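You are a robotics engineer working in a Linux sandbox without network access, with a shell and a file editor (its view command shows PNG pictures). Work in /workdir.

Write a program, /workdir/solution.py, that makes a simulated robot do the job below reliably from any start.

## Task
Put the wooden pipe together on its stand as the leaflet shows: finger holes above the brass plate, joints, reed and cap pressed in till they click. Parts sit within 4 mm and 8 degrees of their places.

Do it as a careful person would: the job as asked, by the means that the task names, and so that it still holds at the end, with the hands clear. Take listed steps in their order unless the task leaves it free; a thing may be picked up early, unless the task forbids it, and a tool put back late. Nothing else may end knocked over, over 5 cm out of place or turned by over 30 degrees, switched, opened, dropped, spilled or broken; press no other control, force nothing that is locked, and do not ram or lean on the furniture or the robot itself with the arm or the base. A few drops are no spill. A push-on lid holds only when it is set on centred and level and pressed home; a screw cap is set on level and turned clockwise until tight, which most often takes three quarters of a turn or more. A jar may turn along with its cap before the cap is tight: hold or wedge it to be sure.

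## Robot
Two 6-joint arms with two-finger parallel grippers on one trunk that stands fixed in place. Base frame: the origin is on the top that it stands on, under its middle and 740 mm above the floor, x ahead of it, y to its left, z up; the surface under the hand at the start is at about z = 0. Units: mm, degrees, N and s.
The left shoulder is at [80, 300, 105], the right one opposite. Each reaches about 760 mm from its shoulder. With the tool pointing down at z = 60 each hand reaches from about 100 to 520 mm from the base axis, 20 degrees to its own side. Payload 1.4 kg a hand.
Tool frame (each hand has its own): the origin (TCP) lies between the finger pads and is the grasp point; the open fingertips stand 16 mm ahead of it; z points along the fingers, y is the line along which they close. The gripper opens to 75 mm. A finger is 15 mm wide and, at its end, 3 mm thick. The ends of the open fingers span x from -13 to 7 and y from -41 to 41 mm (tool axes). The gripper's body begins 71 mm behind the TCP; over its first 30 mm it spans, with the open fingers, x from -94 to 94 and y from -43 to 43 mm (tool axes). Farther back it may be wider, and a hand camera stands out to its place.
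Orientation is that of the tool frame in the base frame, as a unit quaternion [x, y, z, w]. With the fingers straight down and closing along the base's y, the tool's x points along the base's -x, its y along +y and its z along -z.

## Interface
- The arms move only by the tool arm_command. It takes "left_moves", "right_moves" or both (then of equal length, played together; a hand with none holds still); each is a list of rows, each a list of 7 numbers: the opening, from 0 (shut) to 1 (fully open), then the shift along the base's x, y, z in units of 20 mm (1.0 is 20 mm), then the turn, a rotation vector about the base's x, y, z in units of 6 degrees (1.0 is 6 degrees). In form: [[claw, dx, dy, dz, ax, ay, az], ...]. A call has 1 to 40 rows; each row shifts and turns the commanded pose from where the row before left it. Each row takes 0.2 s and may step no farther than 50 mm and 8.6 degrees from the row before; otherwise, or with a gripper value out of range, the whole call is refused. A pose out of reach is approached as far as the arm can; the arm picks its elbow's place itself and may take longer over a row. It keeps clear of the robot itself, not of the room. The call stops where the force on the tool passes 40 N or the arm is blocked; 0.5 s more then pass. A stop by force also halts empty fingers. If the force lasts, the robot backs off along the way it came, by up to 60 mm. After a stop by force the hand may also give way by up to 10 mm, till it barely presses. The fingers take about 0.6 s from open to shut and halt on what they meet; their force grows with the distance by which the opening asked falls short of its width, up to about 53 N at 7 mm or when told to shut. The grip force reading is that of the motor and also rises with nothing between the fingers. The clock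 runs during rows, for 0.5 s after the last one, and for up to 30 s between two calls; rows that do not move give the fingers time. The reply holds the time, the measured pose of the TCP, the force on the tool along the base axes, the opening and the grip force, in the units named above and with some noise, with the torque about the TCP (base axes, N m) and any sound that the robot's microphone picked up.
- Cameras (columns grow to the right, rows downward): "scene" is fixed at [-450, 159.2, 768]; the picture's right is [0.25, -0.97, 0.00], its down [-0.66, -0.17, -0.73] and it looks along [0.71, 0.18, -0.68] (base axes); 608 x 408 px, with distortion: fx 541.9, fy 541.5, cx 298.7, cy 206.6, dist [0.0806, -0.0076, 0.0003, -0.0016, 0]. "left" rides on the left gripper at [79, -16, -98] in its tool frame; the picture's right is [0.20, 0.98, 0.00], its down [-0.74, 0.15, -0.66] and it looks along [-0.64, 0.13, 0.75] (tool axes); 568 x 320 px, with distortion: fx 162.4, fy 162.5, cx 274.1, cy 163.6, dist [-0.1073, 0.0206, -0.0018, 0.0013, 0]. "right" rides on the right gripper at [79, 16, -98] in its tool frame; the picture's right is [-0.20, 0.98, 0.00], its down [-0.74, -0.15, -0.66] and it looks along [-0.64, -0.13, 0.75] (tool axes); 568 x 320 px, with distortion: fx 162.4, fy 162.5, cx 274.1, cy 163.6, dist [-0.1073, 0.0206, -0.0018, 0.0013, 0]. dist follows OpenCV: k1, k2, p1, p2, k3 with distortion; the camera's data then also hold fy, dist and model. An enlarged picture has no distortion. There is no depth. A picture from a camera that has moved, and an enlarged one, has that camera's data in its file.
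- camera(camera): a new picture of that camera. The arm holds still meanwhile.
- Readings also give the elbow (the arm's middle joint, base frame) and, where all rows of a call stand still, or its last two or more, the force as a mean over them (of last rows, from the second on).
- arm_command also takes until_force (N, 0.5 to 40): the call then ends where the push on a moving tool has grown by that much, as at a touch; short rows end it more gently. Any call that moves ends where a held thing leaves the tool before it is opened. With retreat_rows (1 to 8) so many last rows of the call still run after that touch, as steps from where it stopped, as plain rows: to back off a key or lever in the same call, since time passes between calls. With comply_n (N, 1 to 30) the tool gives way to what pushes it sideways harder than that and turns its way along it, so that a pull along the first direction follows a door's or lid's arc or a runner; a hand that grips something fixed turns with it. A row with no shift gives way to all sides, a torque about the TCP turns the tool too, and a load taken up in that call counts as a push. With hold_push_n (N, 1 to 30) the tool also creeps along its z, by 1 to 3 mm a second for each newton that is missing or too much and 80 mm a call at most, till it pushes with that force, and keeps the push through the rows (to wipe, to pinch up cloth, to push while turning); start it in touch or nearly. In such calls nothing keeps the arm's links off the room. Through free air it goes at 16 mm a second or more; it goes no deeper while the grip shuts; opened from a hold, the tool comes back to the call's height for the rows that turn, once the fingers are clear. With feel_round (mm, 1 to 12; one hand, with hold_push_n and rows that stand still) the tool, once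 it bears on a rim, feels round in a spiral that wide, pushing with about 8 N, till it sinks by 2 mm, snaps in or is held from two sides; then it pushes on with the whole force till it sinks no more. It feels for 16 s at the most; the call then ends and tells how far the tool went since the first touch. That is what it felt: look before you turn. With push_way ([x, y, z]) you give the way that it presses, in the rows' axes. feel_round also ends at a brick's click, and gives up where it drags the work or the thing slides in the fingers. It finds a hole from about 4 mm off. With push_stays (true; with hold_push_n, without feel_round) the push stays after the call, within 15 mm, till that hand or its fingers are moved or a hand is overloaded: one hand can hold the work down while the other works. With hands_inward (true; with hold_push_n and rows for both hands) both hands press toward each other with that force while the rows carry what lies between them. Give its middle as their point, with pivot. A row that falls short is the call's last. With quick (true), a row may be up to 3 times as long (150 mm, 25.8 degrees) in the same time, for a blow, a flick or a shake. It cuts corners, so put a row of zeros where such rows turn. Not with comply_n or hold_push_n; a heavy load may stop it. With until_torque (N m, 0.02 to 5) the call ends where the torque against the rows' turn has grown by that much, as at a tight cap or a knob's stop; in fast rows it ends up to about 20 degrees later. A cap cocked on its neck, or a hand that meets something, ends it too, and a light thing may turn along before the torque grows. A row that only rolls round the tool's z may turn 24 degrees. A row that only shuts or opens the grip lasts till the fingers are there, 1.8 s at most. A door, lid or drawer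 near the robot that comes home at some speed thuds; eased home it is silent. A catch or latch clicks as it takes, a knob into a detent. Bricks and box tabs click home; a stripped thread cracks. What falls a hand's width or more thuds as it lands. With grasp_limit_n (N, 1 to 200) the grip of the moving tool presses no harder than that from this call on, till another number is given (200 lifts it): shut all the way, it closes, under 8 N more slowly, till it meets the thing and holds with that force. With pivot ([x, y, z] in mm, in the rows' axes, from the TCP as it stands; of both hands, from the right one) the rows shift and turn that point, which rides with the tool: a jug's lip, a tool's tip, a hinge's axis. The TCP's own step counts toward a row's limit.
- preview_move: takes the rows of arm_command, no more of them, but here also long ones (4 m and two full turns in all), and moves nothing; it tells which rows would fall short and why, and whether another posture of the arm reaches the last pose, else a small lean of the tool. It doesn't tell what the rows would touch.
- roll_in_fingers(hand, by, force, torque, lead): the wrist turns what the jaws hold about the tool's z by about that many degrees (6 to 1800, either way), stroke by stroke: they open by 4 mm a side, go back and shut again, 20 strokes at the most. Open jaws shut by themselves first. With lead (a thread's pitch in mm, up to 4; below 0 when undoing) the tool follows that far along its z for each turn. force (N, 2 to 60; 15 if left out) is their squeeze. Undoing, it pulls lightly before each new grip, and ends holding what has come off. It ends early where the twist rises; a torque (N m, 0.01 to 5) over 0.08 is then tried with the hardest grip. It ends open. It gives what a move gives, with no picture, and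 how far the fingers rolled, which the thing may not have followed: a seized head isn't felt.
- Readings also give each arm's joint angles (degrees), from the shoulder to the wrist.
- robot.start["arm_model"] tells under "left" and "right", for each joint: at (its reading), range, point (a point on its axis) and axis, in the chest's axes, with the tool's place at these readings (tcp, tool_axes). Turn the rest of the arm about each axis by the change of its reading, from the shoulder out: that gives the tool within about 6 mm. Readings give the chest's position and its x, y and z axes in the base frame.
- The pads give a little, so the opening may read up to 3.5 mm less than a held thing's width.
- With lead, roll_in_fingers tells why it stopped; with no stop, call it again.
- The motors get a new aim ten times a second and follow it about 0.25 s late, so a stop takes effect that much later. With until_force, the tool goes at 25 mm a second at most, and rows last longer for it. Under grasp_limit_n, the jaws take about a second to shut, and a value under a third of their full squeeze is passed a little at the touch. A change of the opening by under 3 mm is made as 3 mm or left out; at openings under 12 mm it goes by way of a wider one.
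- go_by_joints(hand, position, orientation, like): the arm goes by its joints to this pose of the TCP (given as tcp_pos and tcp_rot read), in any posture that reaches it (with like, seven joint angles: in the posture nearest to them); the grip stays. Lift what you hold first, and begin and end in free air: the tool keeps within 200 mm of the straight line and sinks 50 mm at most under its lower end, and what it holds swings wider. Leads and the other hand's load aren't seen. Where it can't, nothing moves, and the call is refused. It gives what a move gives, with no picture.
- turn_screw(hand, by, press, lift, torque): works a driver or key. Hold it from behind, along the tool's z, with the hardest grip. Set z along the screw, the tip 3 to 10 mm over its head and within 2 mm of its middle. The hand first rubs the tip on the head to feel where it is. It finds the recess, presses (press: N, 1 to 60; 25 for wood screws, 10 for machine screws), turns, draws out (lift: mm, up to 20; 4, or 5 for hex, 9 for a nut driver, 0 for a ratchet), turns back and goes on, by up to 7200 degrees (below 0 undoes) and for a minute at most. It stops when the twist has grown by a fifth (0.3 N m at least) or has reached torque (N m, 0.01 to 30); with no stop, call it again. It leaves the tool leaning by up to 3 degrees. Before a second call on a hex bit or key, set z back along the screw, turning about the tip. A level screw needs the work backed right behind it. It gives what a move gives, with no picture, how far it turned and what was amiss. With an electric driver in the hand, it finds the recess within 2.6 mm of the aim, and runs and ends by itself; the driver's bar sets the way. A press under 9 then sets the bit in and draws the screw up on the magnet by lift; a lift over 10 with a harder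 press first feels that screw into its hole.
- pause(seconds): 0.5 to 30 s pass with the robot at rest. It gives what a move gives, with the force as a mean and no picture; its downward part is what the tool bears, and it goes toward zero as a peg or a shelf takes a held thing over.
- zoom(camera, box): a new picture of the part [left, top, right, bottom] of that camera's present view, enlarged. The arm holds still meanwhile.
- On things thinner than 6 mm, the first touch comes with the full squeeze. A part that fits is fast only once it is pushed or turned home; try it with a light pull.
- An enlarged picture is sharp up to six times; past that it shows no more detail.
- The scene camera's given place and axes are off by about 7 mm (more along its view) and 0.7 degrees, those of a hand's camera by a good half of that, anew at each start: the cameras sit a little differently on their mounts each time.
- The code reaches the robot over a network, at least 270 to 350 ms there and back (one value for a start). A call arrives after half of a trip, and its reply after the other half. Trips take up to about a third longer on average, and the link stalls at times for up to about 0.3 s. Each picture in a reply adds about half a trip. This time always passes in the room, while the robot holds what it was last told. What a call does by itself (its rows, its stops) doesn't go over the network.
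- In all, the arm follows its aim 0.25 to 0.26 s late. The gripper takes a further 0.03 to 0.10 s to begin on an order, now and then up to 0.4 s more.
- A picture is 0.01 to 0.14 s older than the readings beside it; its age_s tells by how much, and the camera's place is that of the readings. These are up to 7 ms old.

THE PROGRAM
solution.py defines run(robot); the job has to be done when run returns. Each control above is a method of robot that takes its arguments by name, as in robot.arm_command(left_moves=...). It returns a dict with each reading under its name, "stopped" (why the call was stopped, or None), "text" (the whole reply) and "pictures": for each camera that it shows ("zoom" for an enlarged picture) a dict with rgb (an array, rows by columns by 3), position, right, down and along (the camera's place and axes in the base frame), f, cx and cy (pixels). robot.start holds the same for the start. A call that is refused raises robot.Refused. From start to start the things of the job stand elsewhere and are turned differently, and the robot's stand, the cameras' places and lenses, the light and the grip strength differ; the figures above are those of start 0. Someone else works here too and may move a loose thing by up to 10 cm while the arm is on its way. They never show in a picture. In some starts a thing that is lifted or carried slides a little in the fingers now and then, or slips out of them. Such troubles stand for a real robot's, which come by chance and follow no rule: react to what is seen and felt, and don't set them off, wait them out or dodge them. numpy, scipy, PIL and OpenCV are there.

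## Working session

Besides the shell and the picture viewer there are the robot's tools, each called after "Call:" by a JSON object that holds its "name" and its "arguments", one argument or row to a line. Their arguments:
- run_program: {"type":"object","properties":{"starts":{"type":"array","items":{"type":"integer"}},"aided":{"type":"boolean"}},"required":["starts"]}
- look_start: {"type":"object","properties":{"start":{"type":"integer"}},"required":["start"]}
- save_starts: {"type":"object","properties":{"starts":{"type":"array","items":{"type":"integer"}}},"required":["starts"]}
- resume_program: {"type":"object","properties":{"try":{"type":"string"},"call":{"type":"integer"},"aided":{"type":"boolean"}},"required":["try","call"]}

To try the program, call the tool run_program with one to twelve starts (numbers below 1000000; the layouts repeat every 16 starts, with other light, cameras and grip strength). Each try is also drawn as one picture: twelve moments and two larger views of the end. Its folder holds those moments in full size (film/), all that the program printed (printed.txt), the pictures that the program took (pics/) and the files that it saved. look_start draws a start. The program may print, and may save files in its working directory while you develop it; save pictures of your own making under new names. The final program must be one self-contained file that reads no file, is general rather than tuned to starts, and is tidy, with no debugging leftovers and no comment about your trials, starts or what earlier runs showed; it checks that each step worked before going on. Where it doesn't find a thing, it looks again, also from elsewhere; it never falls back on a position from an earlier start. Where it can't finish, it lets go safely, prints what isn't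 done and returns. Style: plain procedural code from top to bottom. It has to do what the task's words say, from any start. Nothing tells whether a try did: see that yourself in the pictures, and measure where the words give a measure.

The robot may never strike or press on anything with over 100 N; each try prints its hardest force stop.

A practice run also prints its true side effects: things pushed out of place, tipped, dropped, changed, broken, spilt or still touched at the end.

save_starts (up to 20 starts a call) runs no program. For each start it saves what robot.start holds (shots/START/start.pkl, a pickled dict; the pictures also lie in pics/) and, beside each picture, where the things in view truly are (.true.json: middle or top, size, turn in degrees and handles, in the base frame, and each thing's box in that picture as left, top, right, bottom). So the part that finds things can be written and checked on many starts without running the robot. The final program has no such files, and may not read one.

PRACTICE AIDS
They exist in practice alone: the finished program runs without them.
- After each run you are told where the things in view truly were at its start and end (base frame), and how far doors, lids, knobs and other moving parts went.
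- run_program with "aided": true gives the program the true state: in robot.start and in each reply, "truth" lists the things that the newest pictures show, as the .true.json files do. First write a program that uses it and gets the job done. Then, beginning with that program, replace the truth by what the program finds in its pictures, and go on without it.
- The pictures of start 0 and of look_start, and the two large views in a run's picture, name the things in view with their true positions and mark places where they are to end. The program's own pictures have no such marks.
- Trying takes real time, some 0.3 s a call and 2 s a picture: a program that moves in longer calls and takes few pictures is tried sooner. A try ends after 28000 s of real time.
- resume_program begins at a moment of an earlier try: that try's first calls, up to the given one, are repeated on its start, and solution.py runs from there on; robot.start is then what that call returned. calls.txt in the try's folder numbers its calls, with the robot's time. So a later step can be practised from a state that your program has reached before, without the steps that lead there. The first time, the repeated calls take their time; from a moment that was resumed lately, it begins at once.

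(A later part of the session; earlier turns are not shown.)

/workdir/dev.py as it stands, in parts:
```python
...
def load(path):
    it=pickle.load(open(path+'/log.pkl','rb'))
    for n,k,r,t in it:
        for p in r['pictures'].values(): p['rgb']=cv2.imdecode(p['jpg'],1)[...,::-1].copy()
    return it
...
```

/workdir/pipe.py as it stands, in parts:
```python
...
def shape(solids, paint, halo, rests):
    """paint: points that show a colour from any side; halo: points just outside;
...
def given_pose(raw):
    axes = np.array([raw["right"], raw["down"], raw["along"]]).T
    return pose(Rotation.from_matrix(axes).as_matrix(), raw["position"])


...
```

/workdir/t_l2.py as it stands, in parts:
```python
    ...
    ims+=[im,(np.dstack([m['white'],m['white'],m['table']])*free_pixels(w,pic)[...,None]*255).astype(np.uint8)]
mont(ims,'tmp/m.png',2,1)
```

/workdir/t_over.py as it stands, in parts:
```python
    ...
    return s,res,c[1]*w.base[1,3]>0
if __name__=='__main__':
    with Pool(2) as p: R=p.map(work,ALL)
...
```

View /workdir/runs/032_start304/film.png

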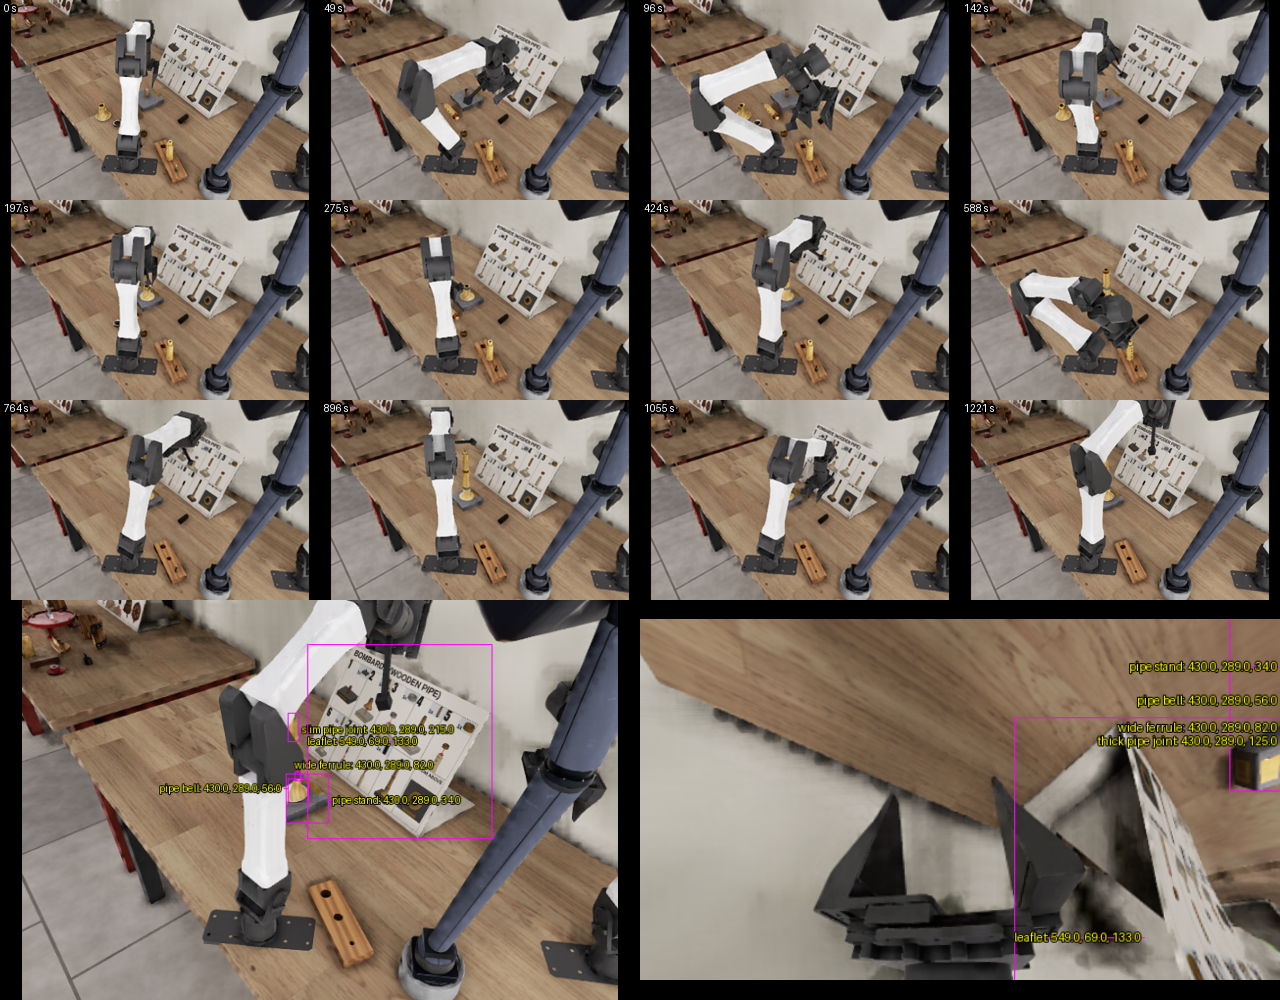

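```bash
cd /workdir && cat runs/032_start304/pics/884_zoom.json | head -c 600; echo; cat > t_fin.py <<'E'
"last pictures of a final run that show a point of the pipe"
import sys,glob,json,re,numpy as np,cv2
def pics(run):
    out=[]
    for f in glob.glob(f'runs/{run}/pics/*_zoom.json'):
        out.append((int(f.split('/')[-1].split('_')[0]),f[:-4]+'png',json.load(open(f))))
    return sorted(out,key=lambda x:x[0])
def proj(c,P):
    d=np.array(P,float)-c['position']; z=d@np.array(c['along'])
    return np.array([d@np.array(c['right'])/z*c['f']+c['cx'],d@np.array(c['down'])/z*c['f']+c['cy']]),z
def tile(f,label,h=300):
    im=cv2.imread(f); im=cv2.resize(im,None,fx=h/im.shape[0],fy=h/im.shape[0],interpolation=cv2.INTER_AREA)
    W=int(h*568/320); im=cv2.copyMakeBorder(im,0,0,0,max(0,W-im.shape[1]),0)[:,:W].copy(); cv2.putText(im,label,(5,25),0,.8,(0,0,255),2); return im
def mont(ims,c):
    ims+= [np.zeros_like(ims[0])]*(-len(ims)%c)
    cv2.imwrite('tmp/m.png',np.vstack([np.hstack(ims[i:i+c]) for i in range(0,len(ims),c)]))
if __name__=='__main__':
    ims=[]
    for run in sys.argv[2:]:
        for n,f,c in pics(run)[-int(sys.argv[1]):]: ims.append(tile(f,f'{run[-3:]}:{n}',200))
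    mont(ims,5)
E
python3 t_fin.py 30 032_start304
```

```text
{"position": [310.9, 190.8, 342.0], "right": [-0.2795, 0.9134, -0.296], "down": [-0.1781, 0.2537, 0.9508], "along": [0.9435, 0.3184, 0.0917], "f": 420.7, "cx": 64.7, "cy": 316.3, "age_s": 0.051}
```

View /workdir/tmp/m.png

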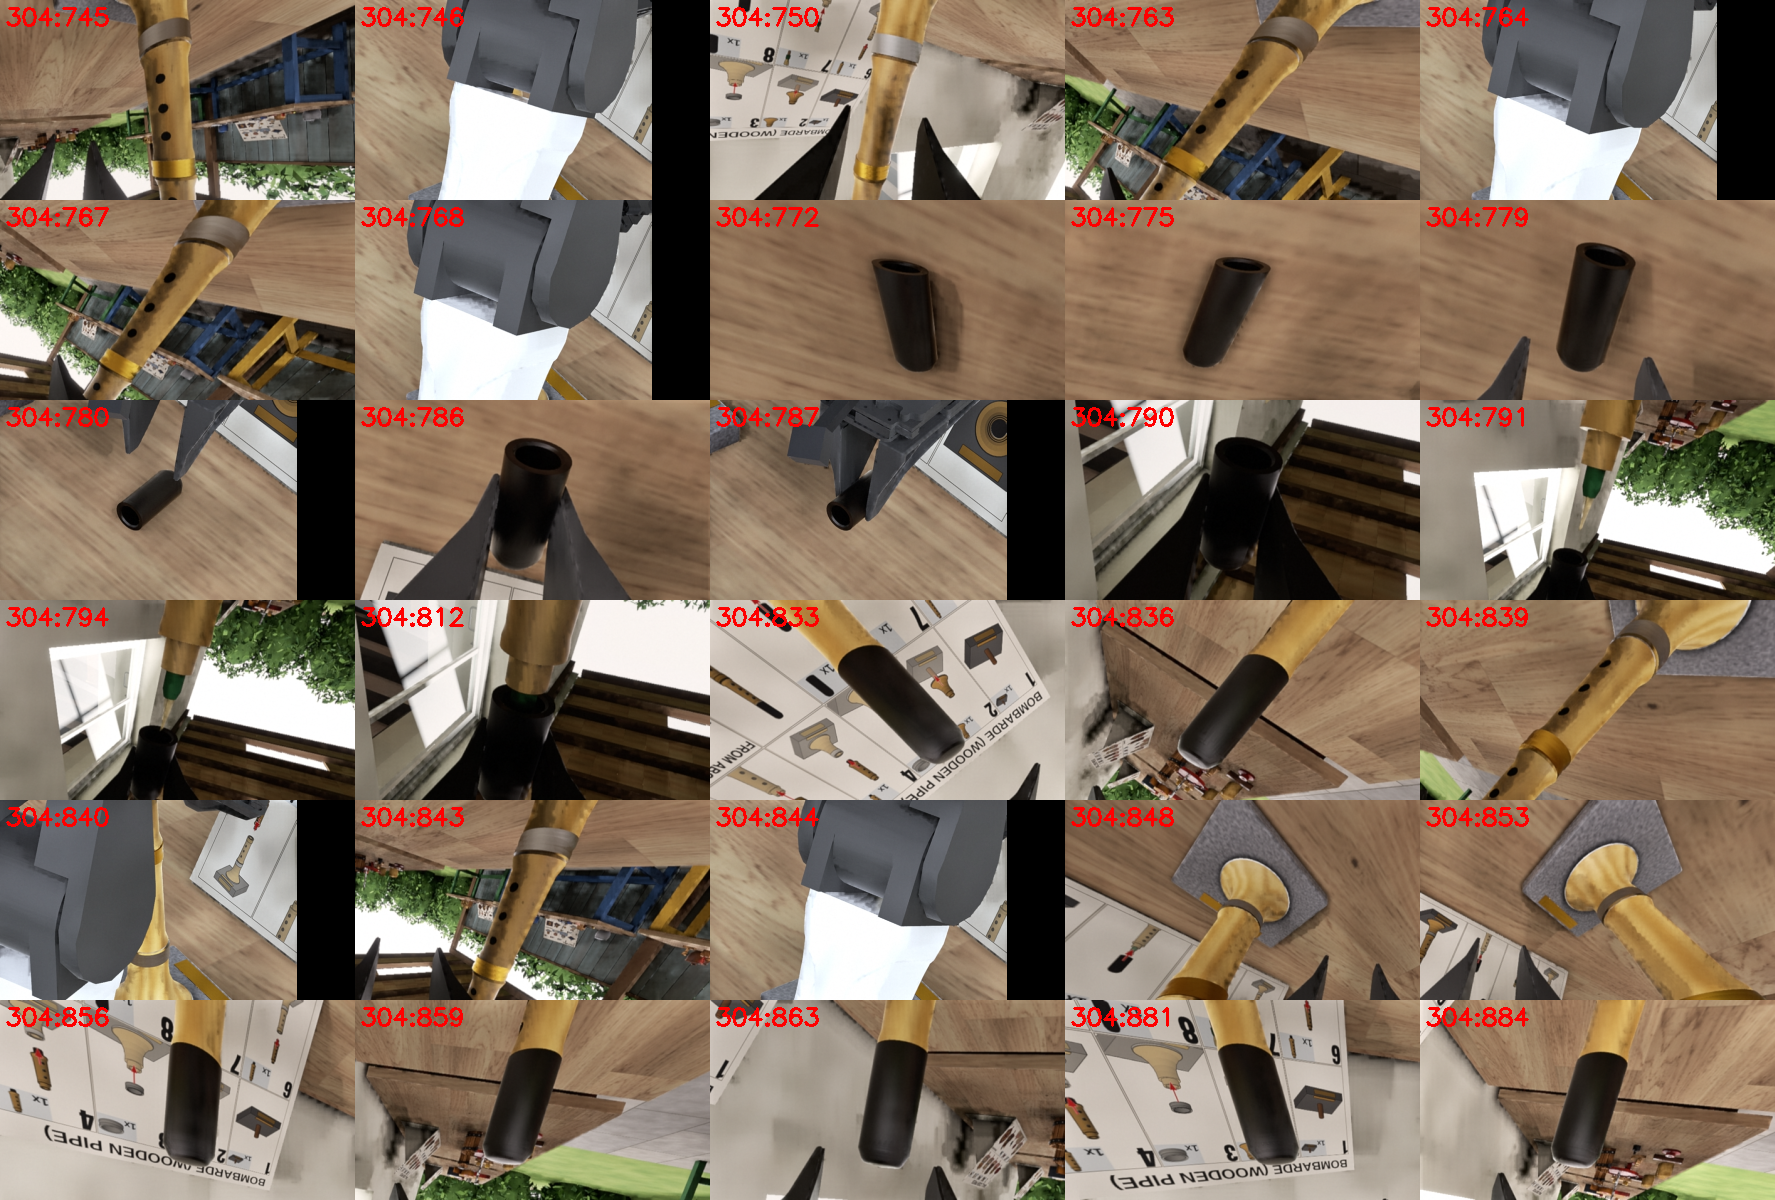

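```bash
cd /workdir && cat > t_fin2.py <<'E'
from t_fin import *
END={300:(302,512,35),301:(281,-352,-34),302:(277,-123,94),303:(380,-294,4),304:(430,289,40),305:(402,575,90),306:(388,554,116),307:(265,-366,116),308:(298,514,-46),309:(255,-419,1),310:(494,-307,127),311:(344,-195,119)}
def centred(c,P,size,lo,hi):
    uv,z=proj(c,P); return 0<z<400 and np.abs(uv-[284,160]).max()<110 and lo<size*c['f']/z<hi
ims=[]
for s,(x,y,yaw) in END.items():
    run=f'032_start{s}'; P=pics(run)
    def green(f):
        im=cv2.imread(f).astype(int)[60:260,180:390]; return ((im[...,1]>im[...,2]*1.6+8)&(im[...,1]>im[...,0]*1.1)).sum()
    reed=[(n,f,c) for n,f,c in P if centred(c,(x,y,277),43,125,260) and green(f)>150 and abs(c['along'][2])<0.9]
    thick=[(n,f,c) for n,f,c in P if centred(c,(x,y,125),107,150,330)]
    for n,f,c in reed[-2:]:
        az=np.degrees(np.arctan2(c['position'][1]-y,c['position'][0]-x))-(yaw-90)
        ims.append(tile(f,f'{s}:{n} az{(az+90)%180-90:.0f}',170))
    ims+=[np.zeros_like(ims[0])]*(2-len(reed[-2:]))
    n,f,c=thick[-1]; ims.append(tile(f,f'{s}:{n}',170))
mont(ims,6)
E
python3 t_fin2.py
```

```text
(no output)
```

View /workdir/tmp/m.png

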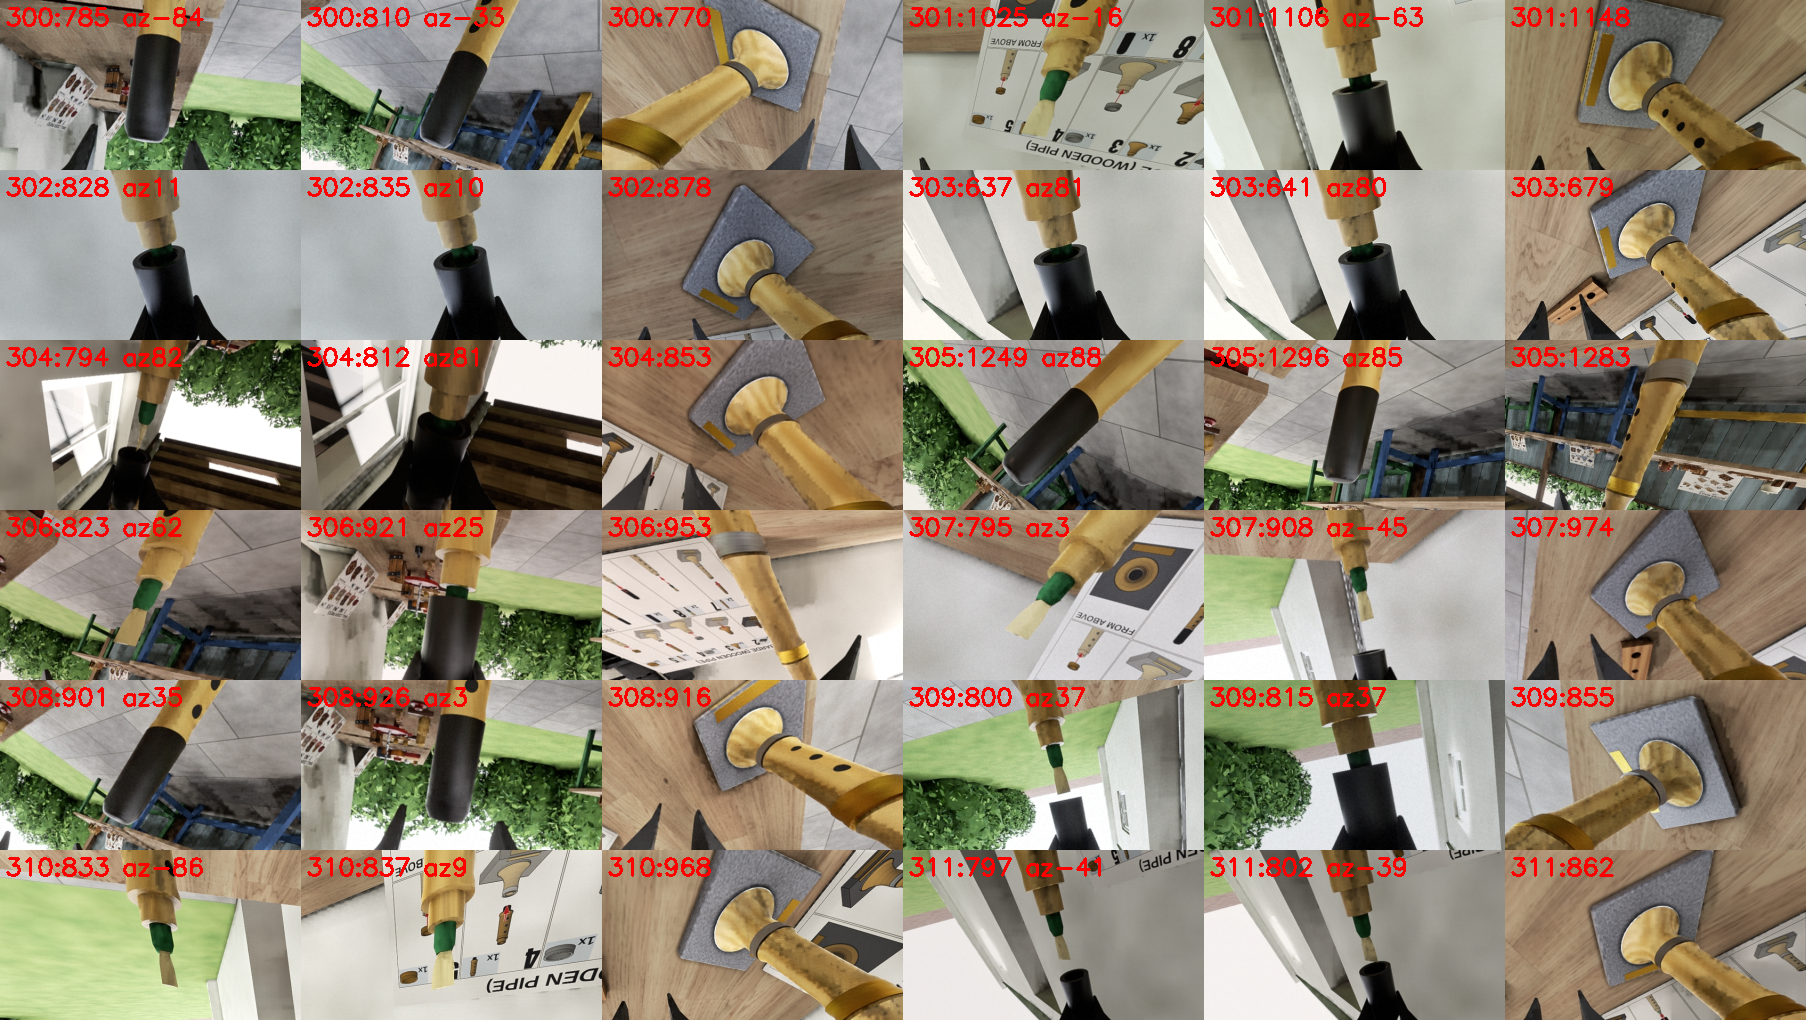

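```bash
cd /workdir && cat t_slip.py | head -20; cat > t_fin3.py <<'E'
from t_fin import *
END={300:(302,512,35),305:(402,575,90),308:(298,514,-46)}
ims=[]
for s,(x,y,yaw) in END.items():
    P=pics(f'032_start{s}'); out=[]
    for n,f,c in P:
        uv,z=proj(c,(x,y,285))
        if 0<z<260 and np.abs(uv-[284,160]).max()<120 and 43*c['f']/z>85: out.append((n,f))
    for n,f in out[-15:][::1][:10]: ims.append(tile(f,f'{s}:{n}',190))
    ims+=[np.zeros_like(ims[0])]*(-len(ims)%5)
mont(ims,5)
E
python3 t_fin3.py; cat > t_reed.py <<'E'
import pickle,glob,numpy as np
wrap=lambda a,p:(a+p/2)%p-p/2
for r in sorted(glob.glob('runs/02[67]_*')+glob.glob('runs/030_*')):
    try: it=pickle.load(open(r+'/log.pkl','rb'))
    except Exception: continue
    if 'together' not in open(r+'/printed.txt').read(): continue
    last={}; rel=None
    for n,k,rep,_ in it:
        now={x['name']:x for x in rep.get('truth') or []}; last.update(now)
        if 'cane reed' in now and 'slim pipe joint' in now and abs(now['cane reed']['centre'][2]-277)<2: rel=wrap(now['cane reed']['yaw']-now['slim pipe joint']['yaw'],180)
    s=wrap(last['slim pipe joint']['yaw']-last['pipe stand']['yaw'],360)
    if rel is not None: print(r[5:],'reed-slim %.0f slim-stand %.0f reed-stand %.0f'%(rel,s,rel+s),end=' | ')
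E
OMP_NUM_THREADS=1 python3 t_reed.py
```

```text
from t_util import *
import glob
for run in sorted([r for a in sys.argv[1:] for r in glob.glob('runs/%s_*'%a)],key=lambda r:int(r.split('start')[1])):
    try: it=pickle.load(open(run+'/log.pkl','rb'))
    except: continue
    k={}; rel=None; lifts=0
    for i,(n,a,r,t) in enumerate(it):
        tr={NAMES[x['name']]:x for x in r.get('truth') or []}; k.update(tr)
        if 'reed' in tr and 'slim joint' in tr: rel=wrap(tr['reed']['yaw']-tr['slim joint']['yaw'],180)
        if n=='arm_command' and 'grasp_limit_n' in a: tg=r['t']; h=[x for x in a if x.endswith('_moves')][0][:-6]; pg=np.array(r[h+'_tcp_pos']); lifts+=1; wd=r[h+'_width']
        if 'left the tool' in (r.get('text') or ''):
            row=int(r['text'].split('stopped in row ')[1].split()[0]); R=np.array(a[h+'_moves']); p=np.array(r[h+'_tcp_pos'])
            print('  ',run[5:],'call',i,'grip#',lifts,'w',wd,'t-since-grip %.1f'%(r['t']-tg),'row',row,'/',len(R),'from',pg,'at',p,'v %.0f mm/s %.0f deg/s'%(np.linalg.norm(R[row-1,1:4])*100,np.linalg.norm(R[row-1,4:])*30),'thud' in r['text'])
    print(run[5:],'reed-slim yaw',rel,'grips',lifts)
026_start49 reed-slim -1 slim-stand -1 reed-stand -2 | 026_start51 reed-slim 2 slim-stand -1 reed-stand 1 | 026_start52 reed-slim -52 slim-stand 1 reed-stand -51 | 026_start56 reed-slim -1 slim-stand 0 reed-stand -1 | 027_start60 reed-slim 2 slim-stand -1 reed-stand 1 | 027_start61 reed-slim 1 slim-stand -2 reed-stand -1 | 027_start62 reed-slim 0 slim-stand 1 reed-stand 1 | 027_start63 reed-slim -1 slim-stand -1 reed-stand -2 | 027_start66 reed-slim -1 slim-stand 1 reed-stand 0 | 027_start67 reed-slim 3 slim-stand -1 reed-stand 2 | 027_start68 reed-slim 2 slim-stand -2 reed-stand 0 | 027_start70 reed-slim 0 slim-stand 3 reed-stand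 3 | 030_start72 reed-slim -1 slim-stand -1 reed-stand -2 | 030_start73 reed-slim -2 slim-stand 1 reed-stand -1 | 030_start77 reed-slim -2 slim-stand -2 reed-stand -4 | 030_start80 reed-slim 1 slim-stand 3 reed-stand 4 | 030_start81 reed-slim 1 slim-stand -1 reed-stand 0 | 030_start83 reed-slim 2 slim-stand -1 reed-stand 1 | 030_start84 reed-slim 0 slim-stand 0 reed-stand 0 | 030_start85 reed-slim -4 slim-stand 1 reed-stand -3 | 030_start86 reed-slim -1 slim-stand 0 reed-stand -1 | 
```

View /workdir/tmp/m.png

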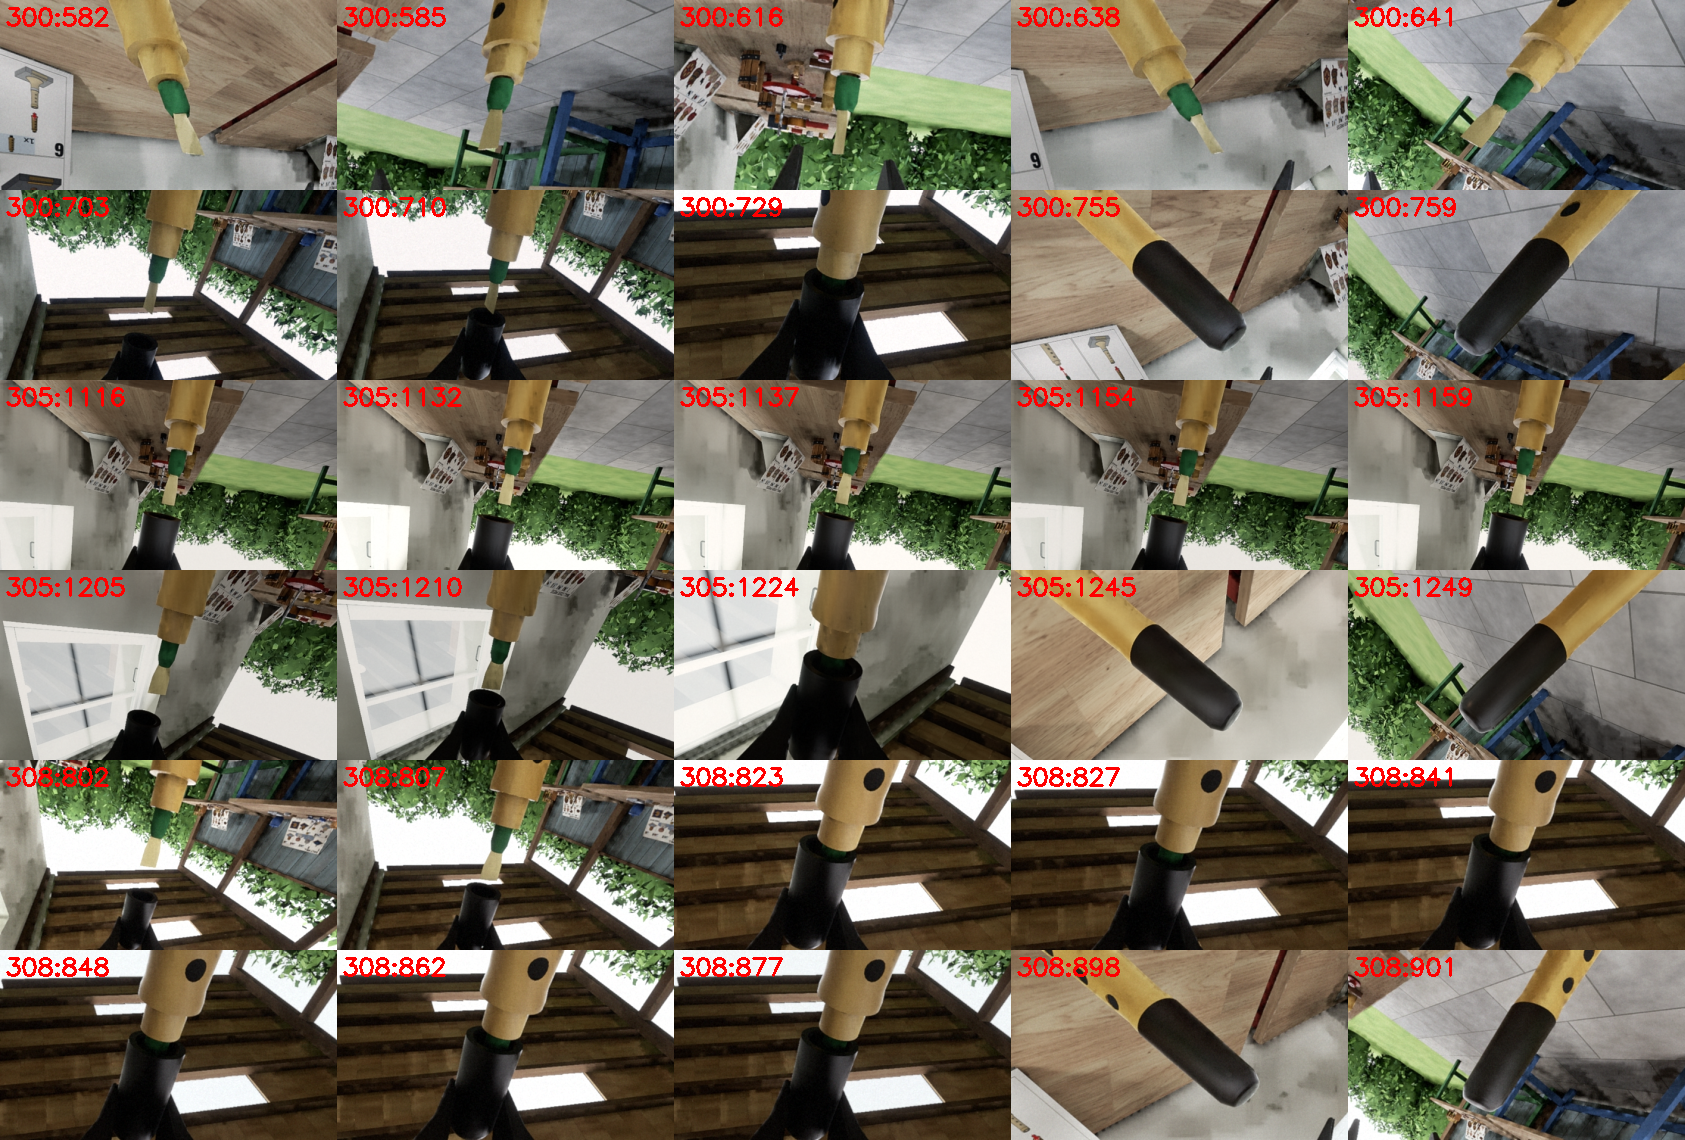

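```bash
cd /workdir && cat > t_fin4.py <<'E'
"overlay of a rightly turned reed (green) on the last picture that shows all of it: python3 t_fin4.py RUN start:x,y,yaw ..."
from t_fin import *
from scipy.spatial import ConvexHull
def blade(yaw):
    p=np.array([(a*x,b*y,z) for x,y,z in ((3.8,0,26),(0,2.8,26),(5.6,0,33.8),(0,1.6,33.8),(5.9,0,43),(0,.6,43)) for a in(1,-1) for b in(1,-1)])
    c,s=np.cos(np.radians(yaw)),np.sin(np.radians(yaw)); return p@np.array([[c,s,0],[-s,c,0],[0,0,1]])
body=np.array([(r*np.cos(a),r*np.sin(a),z) for r,z in((4.75,13),(4.75,22.2),(3.2,26)) for a in np.linspace(0,6.28,24)])
ims=[]
for arg in sys.argv[2:]:
    s,v=arg.split(':'); x,y,yaw,*pick=map(float,v.split(',')); base=np.array([x,y,255.5]); best=None
    for n,f,c in pics(f'{sys.argv[1]}_start{s}')[::-1]:
        uv,z=proj(c,base+[0,0,19])
        if not(0<z<260 and np.abs(uv-[284,160]).max()<170 and 43*c['f']/z>70) or (pick and n!=pick[0]): continue
        im=cv2.imread(f); g=im.astype(int); k=c['f']/z
        m=((g[...,1]>g[...,2]*1.7+4)&(g[...,1]>g[...,0]*1.05)&(g[...,0]>g[...,2])).astype(np.uint8); m=cv2.morphologyEx(m,cv2.MORPH_OPEN,np.ones((5,5)))
        N,lab,st,cen=cv2.connectedComponentsWithStats(m)
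        ok=[i for i in range(1,N) if 70*k*k<st[i,4]<190*k*k and np.linalg.norm(cen[i]-uv)<25*k]
        if not ok: continue
        at=cen[ok[0]]; tip=at+proj(c,base+[0,0,38])[0]-uv
        if not(0<tip[0]<568 and 0<tip[1]<320) or g[int(tip[1])-3:int(tip[1])+4,int(tip[0])-8:int(tip[0])+9,2].max()<70: continue
        best=n,im,c,k,at,uv; break
    if not best: print(s,'none'); continue
    n,im,c,k,at,uv=best; mid=at+proj(c,base+[0,0,27])[0]-uv; S=7/k
    M=np.array([[S,0,150-S*mid[0]],[0,S,150-S*mid[1]]]); raw=cv2.warpAffine(im,M,(300,300),flags=cv2.INTER_CUBIC); raw=(255*(raw/255)**.7).astype(np.uint8); out=np.full((300,150,3),255,np.uint8)
    for P in(body,blade(yaw)):
        q=np.array([proj(c,base+p)[0] for p in P])+at-uv; q=q@M[:,:2].T+M[:,2]-[75,0]; cv2.polylines(out,[q[ConvexHull(q).vertices].astype(int)],True,(0,130,0),1,cv2.LINE_AA)
    az=np.degrees(np.arctan2(c['position'][1]-y,c['position'][0]-x))-(yaw-90)
    t=np.hstack([raw,out]); cv2.putText(t,f'{s}:{n} az{(az+90)%180-90:.0f}',(5,20),0,.7,(0,0,255),2); ims.append(t)
mont(ims,4)
E
python3 t_fin4.py 032 300:302,512,35 301:281,-352,-34 302:277,-123,94 303:380,-294,4 304:430,289,40 305:402,575,90 306:388,554,116 307:265,-366,116 308:298,514,-46 309:255,-419,1 310:494,-307,127 311:344,-195,119
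```

```text
(no output)
```

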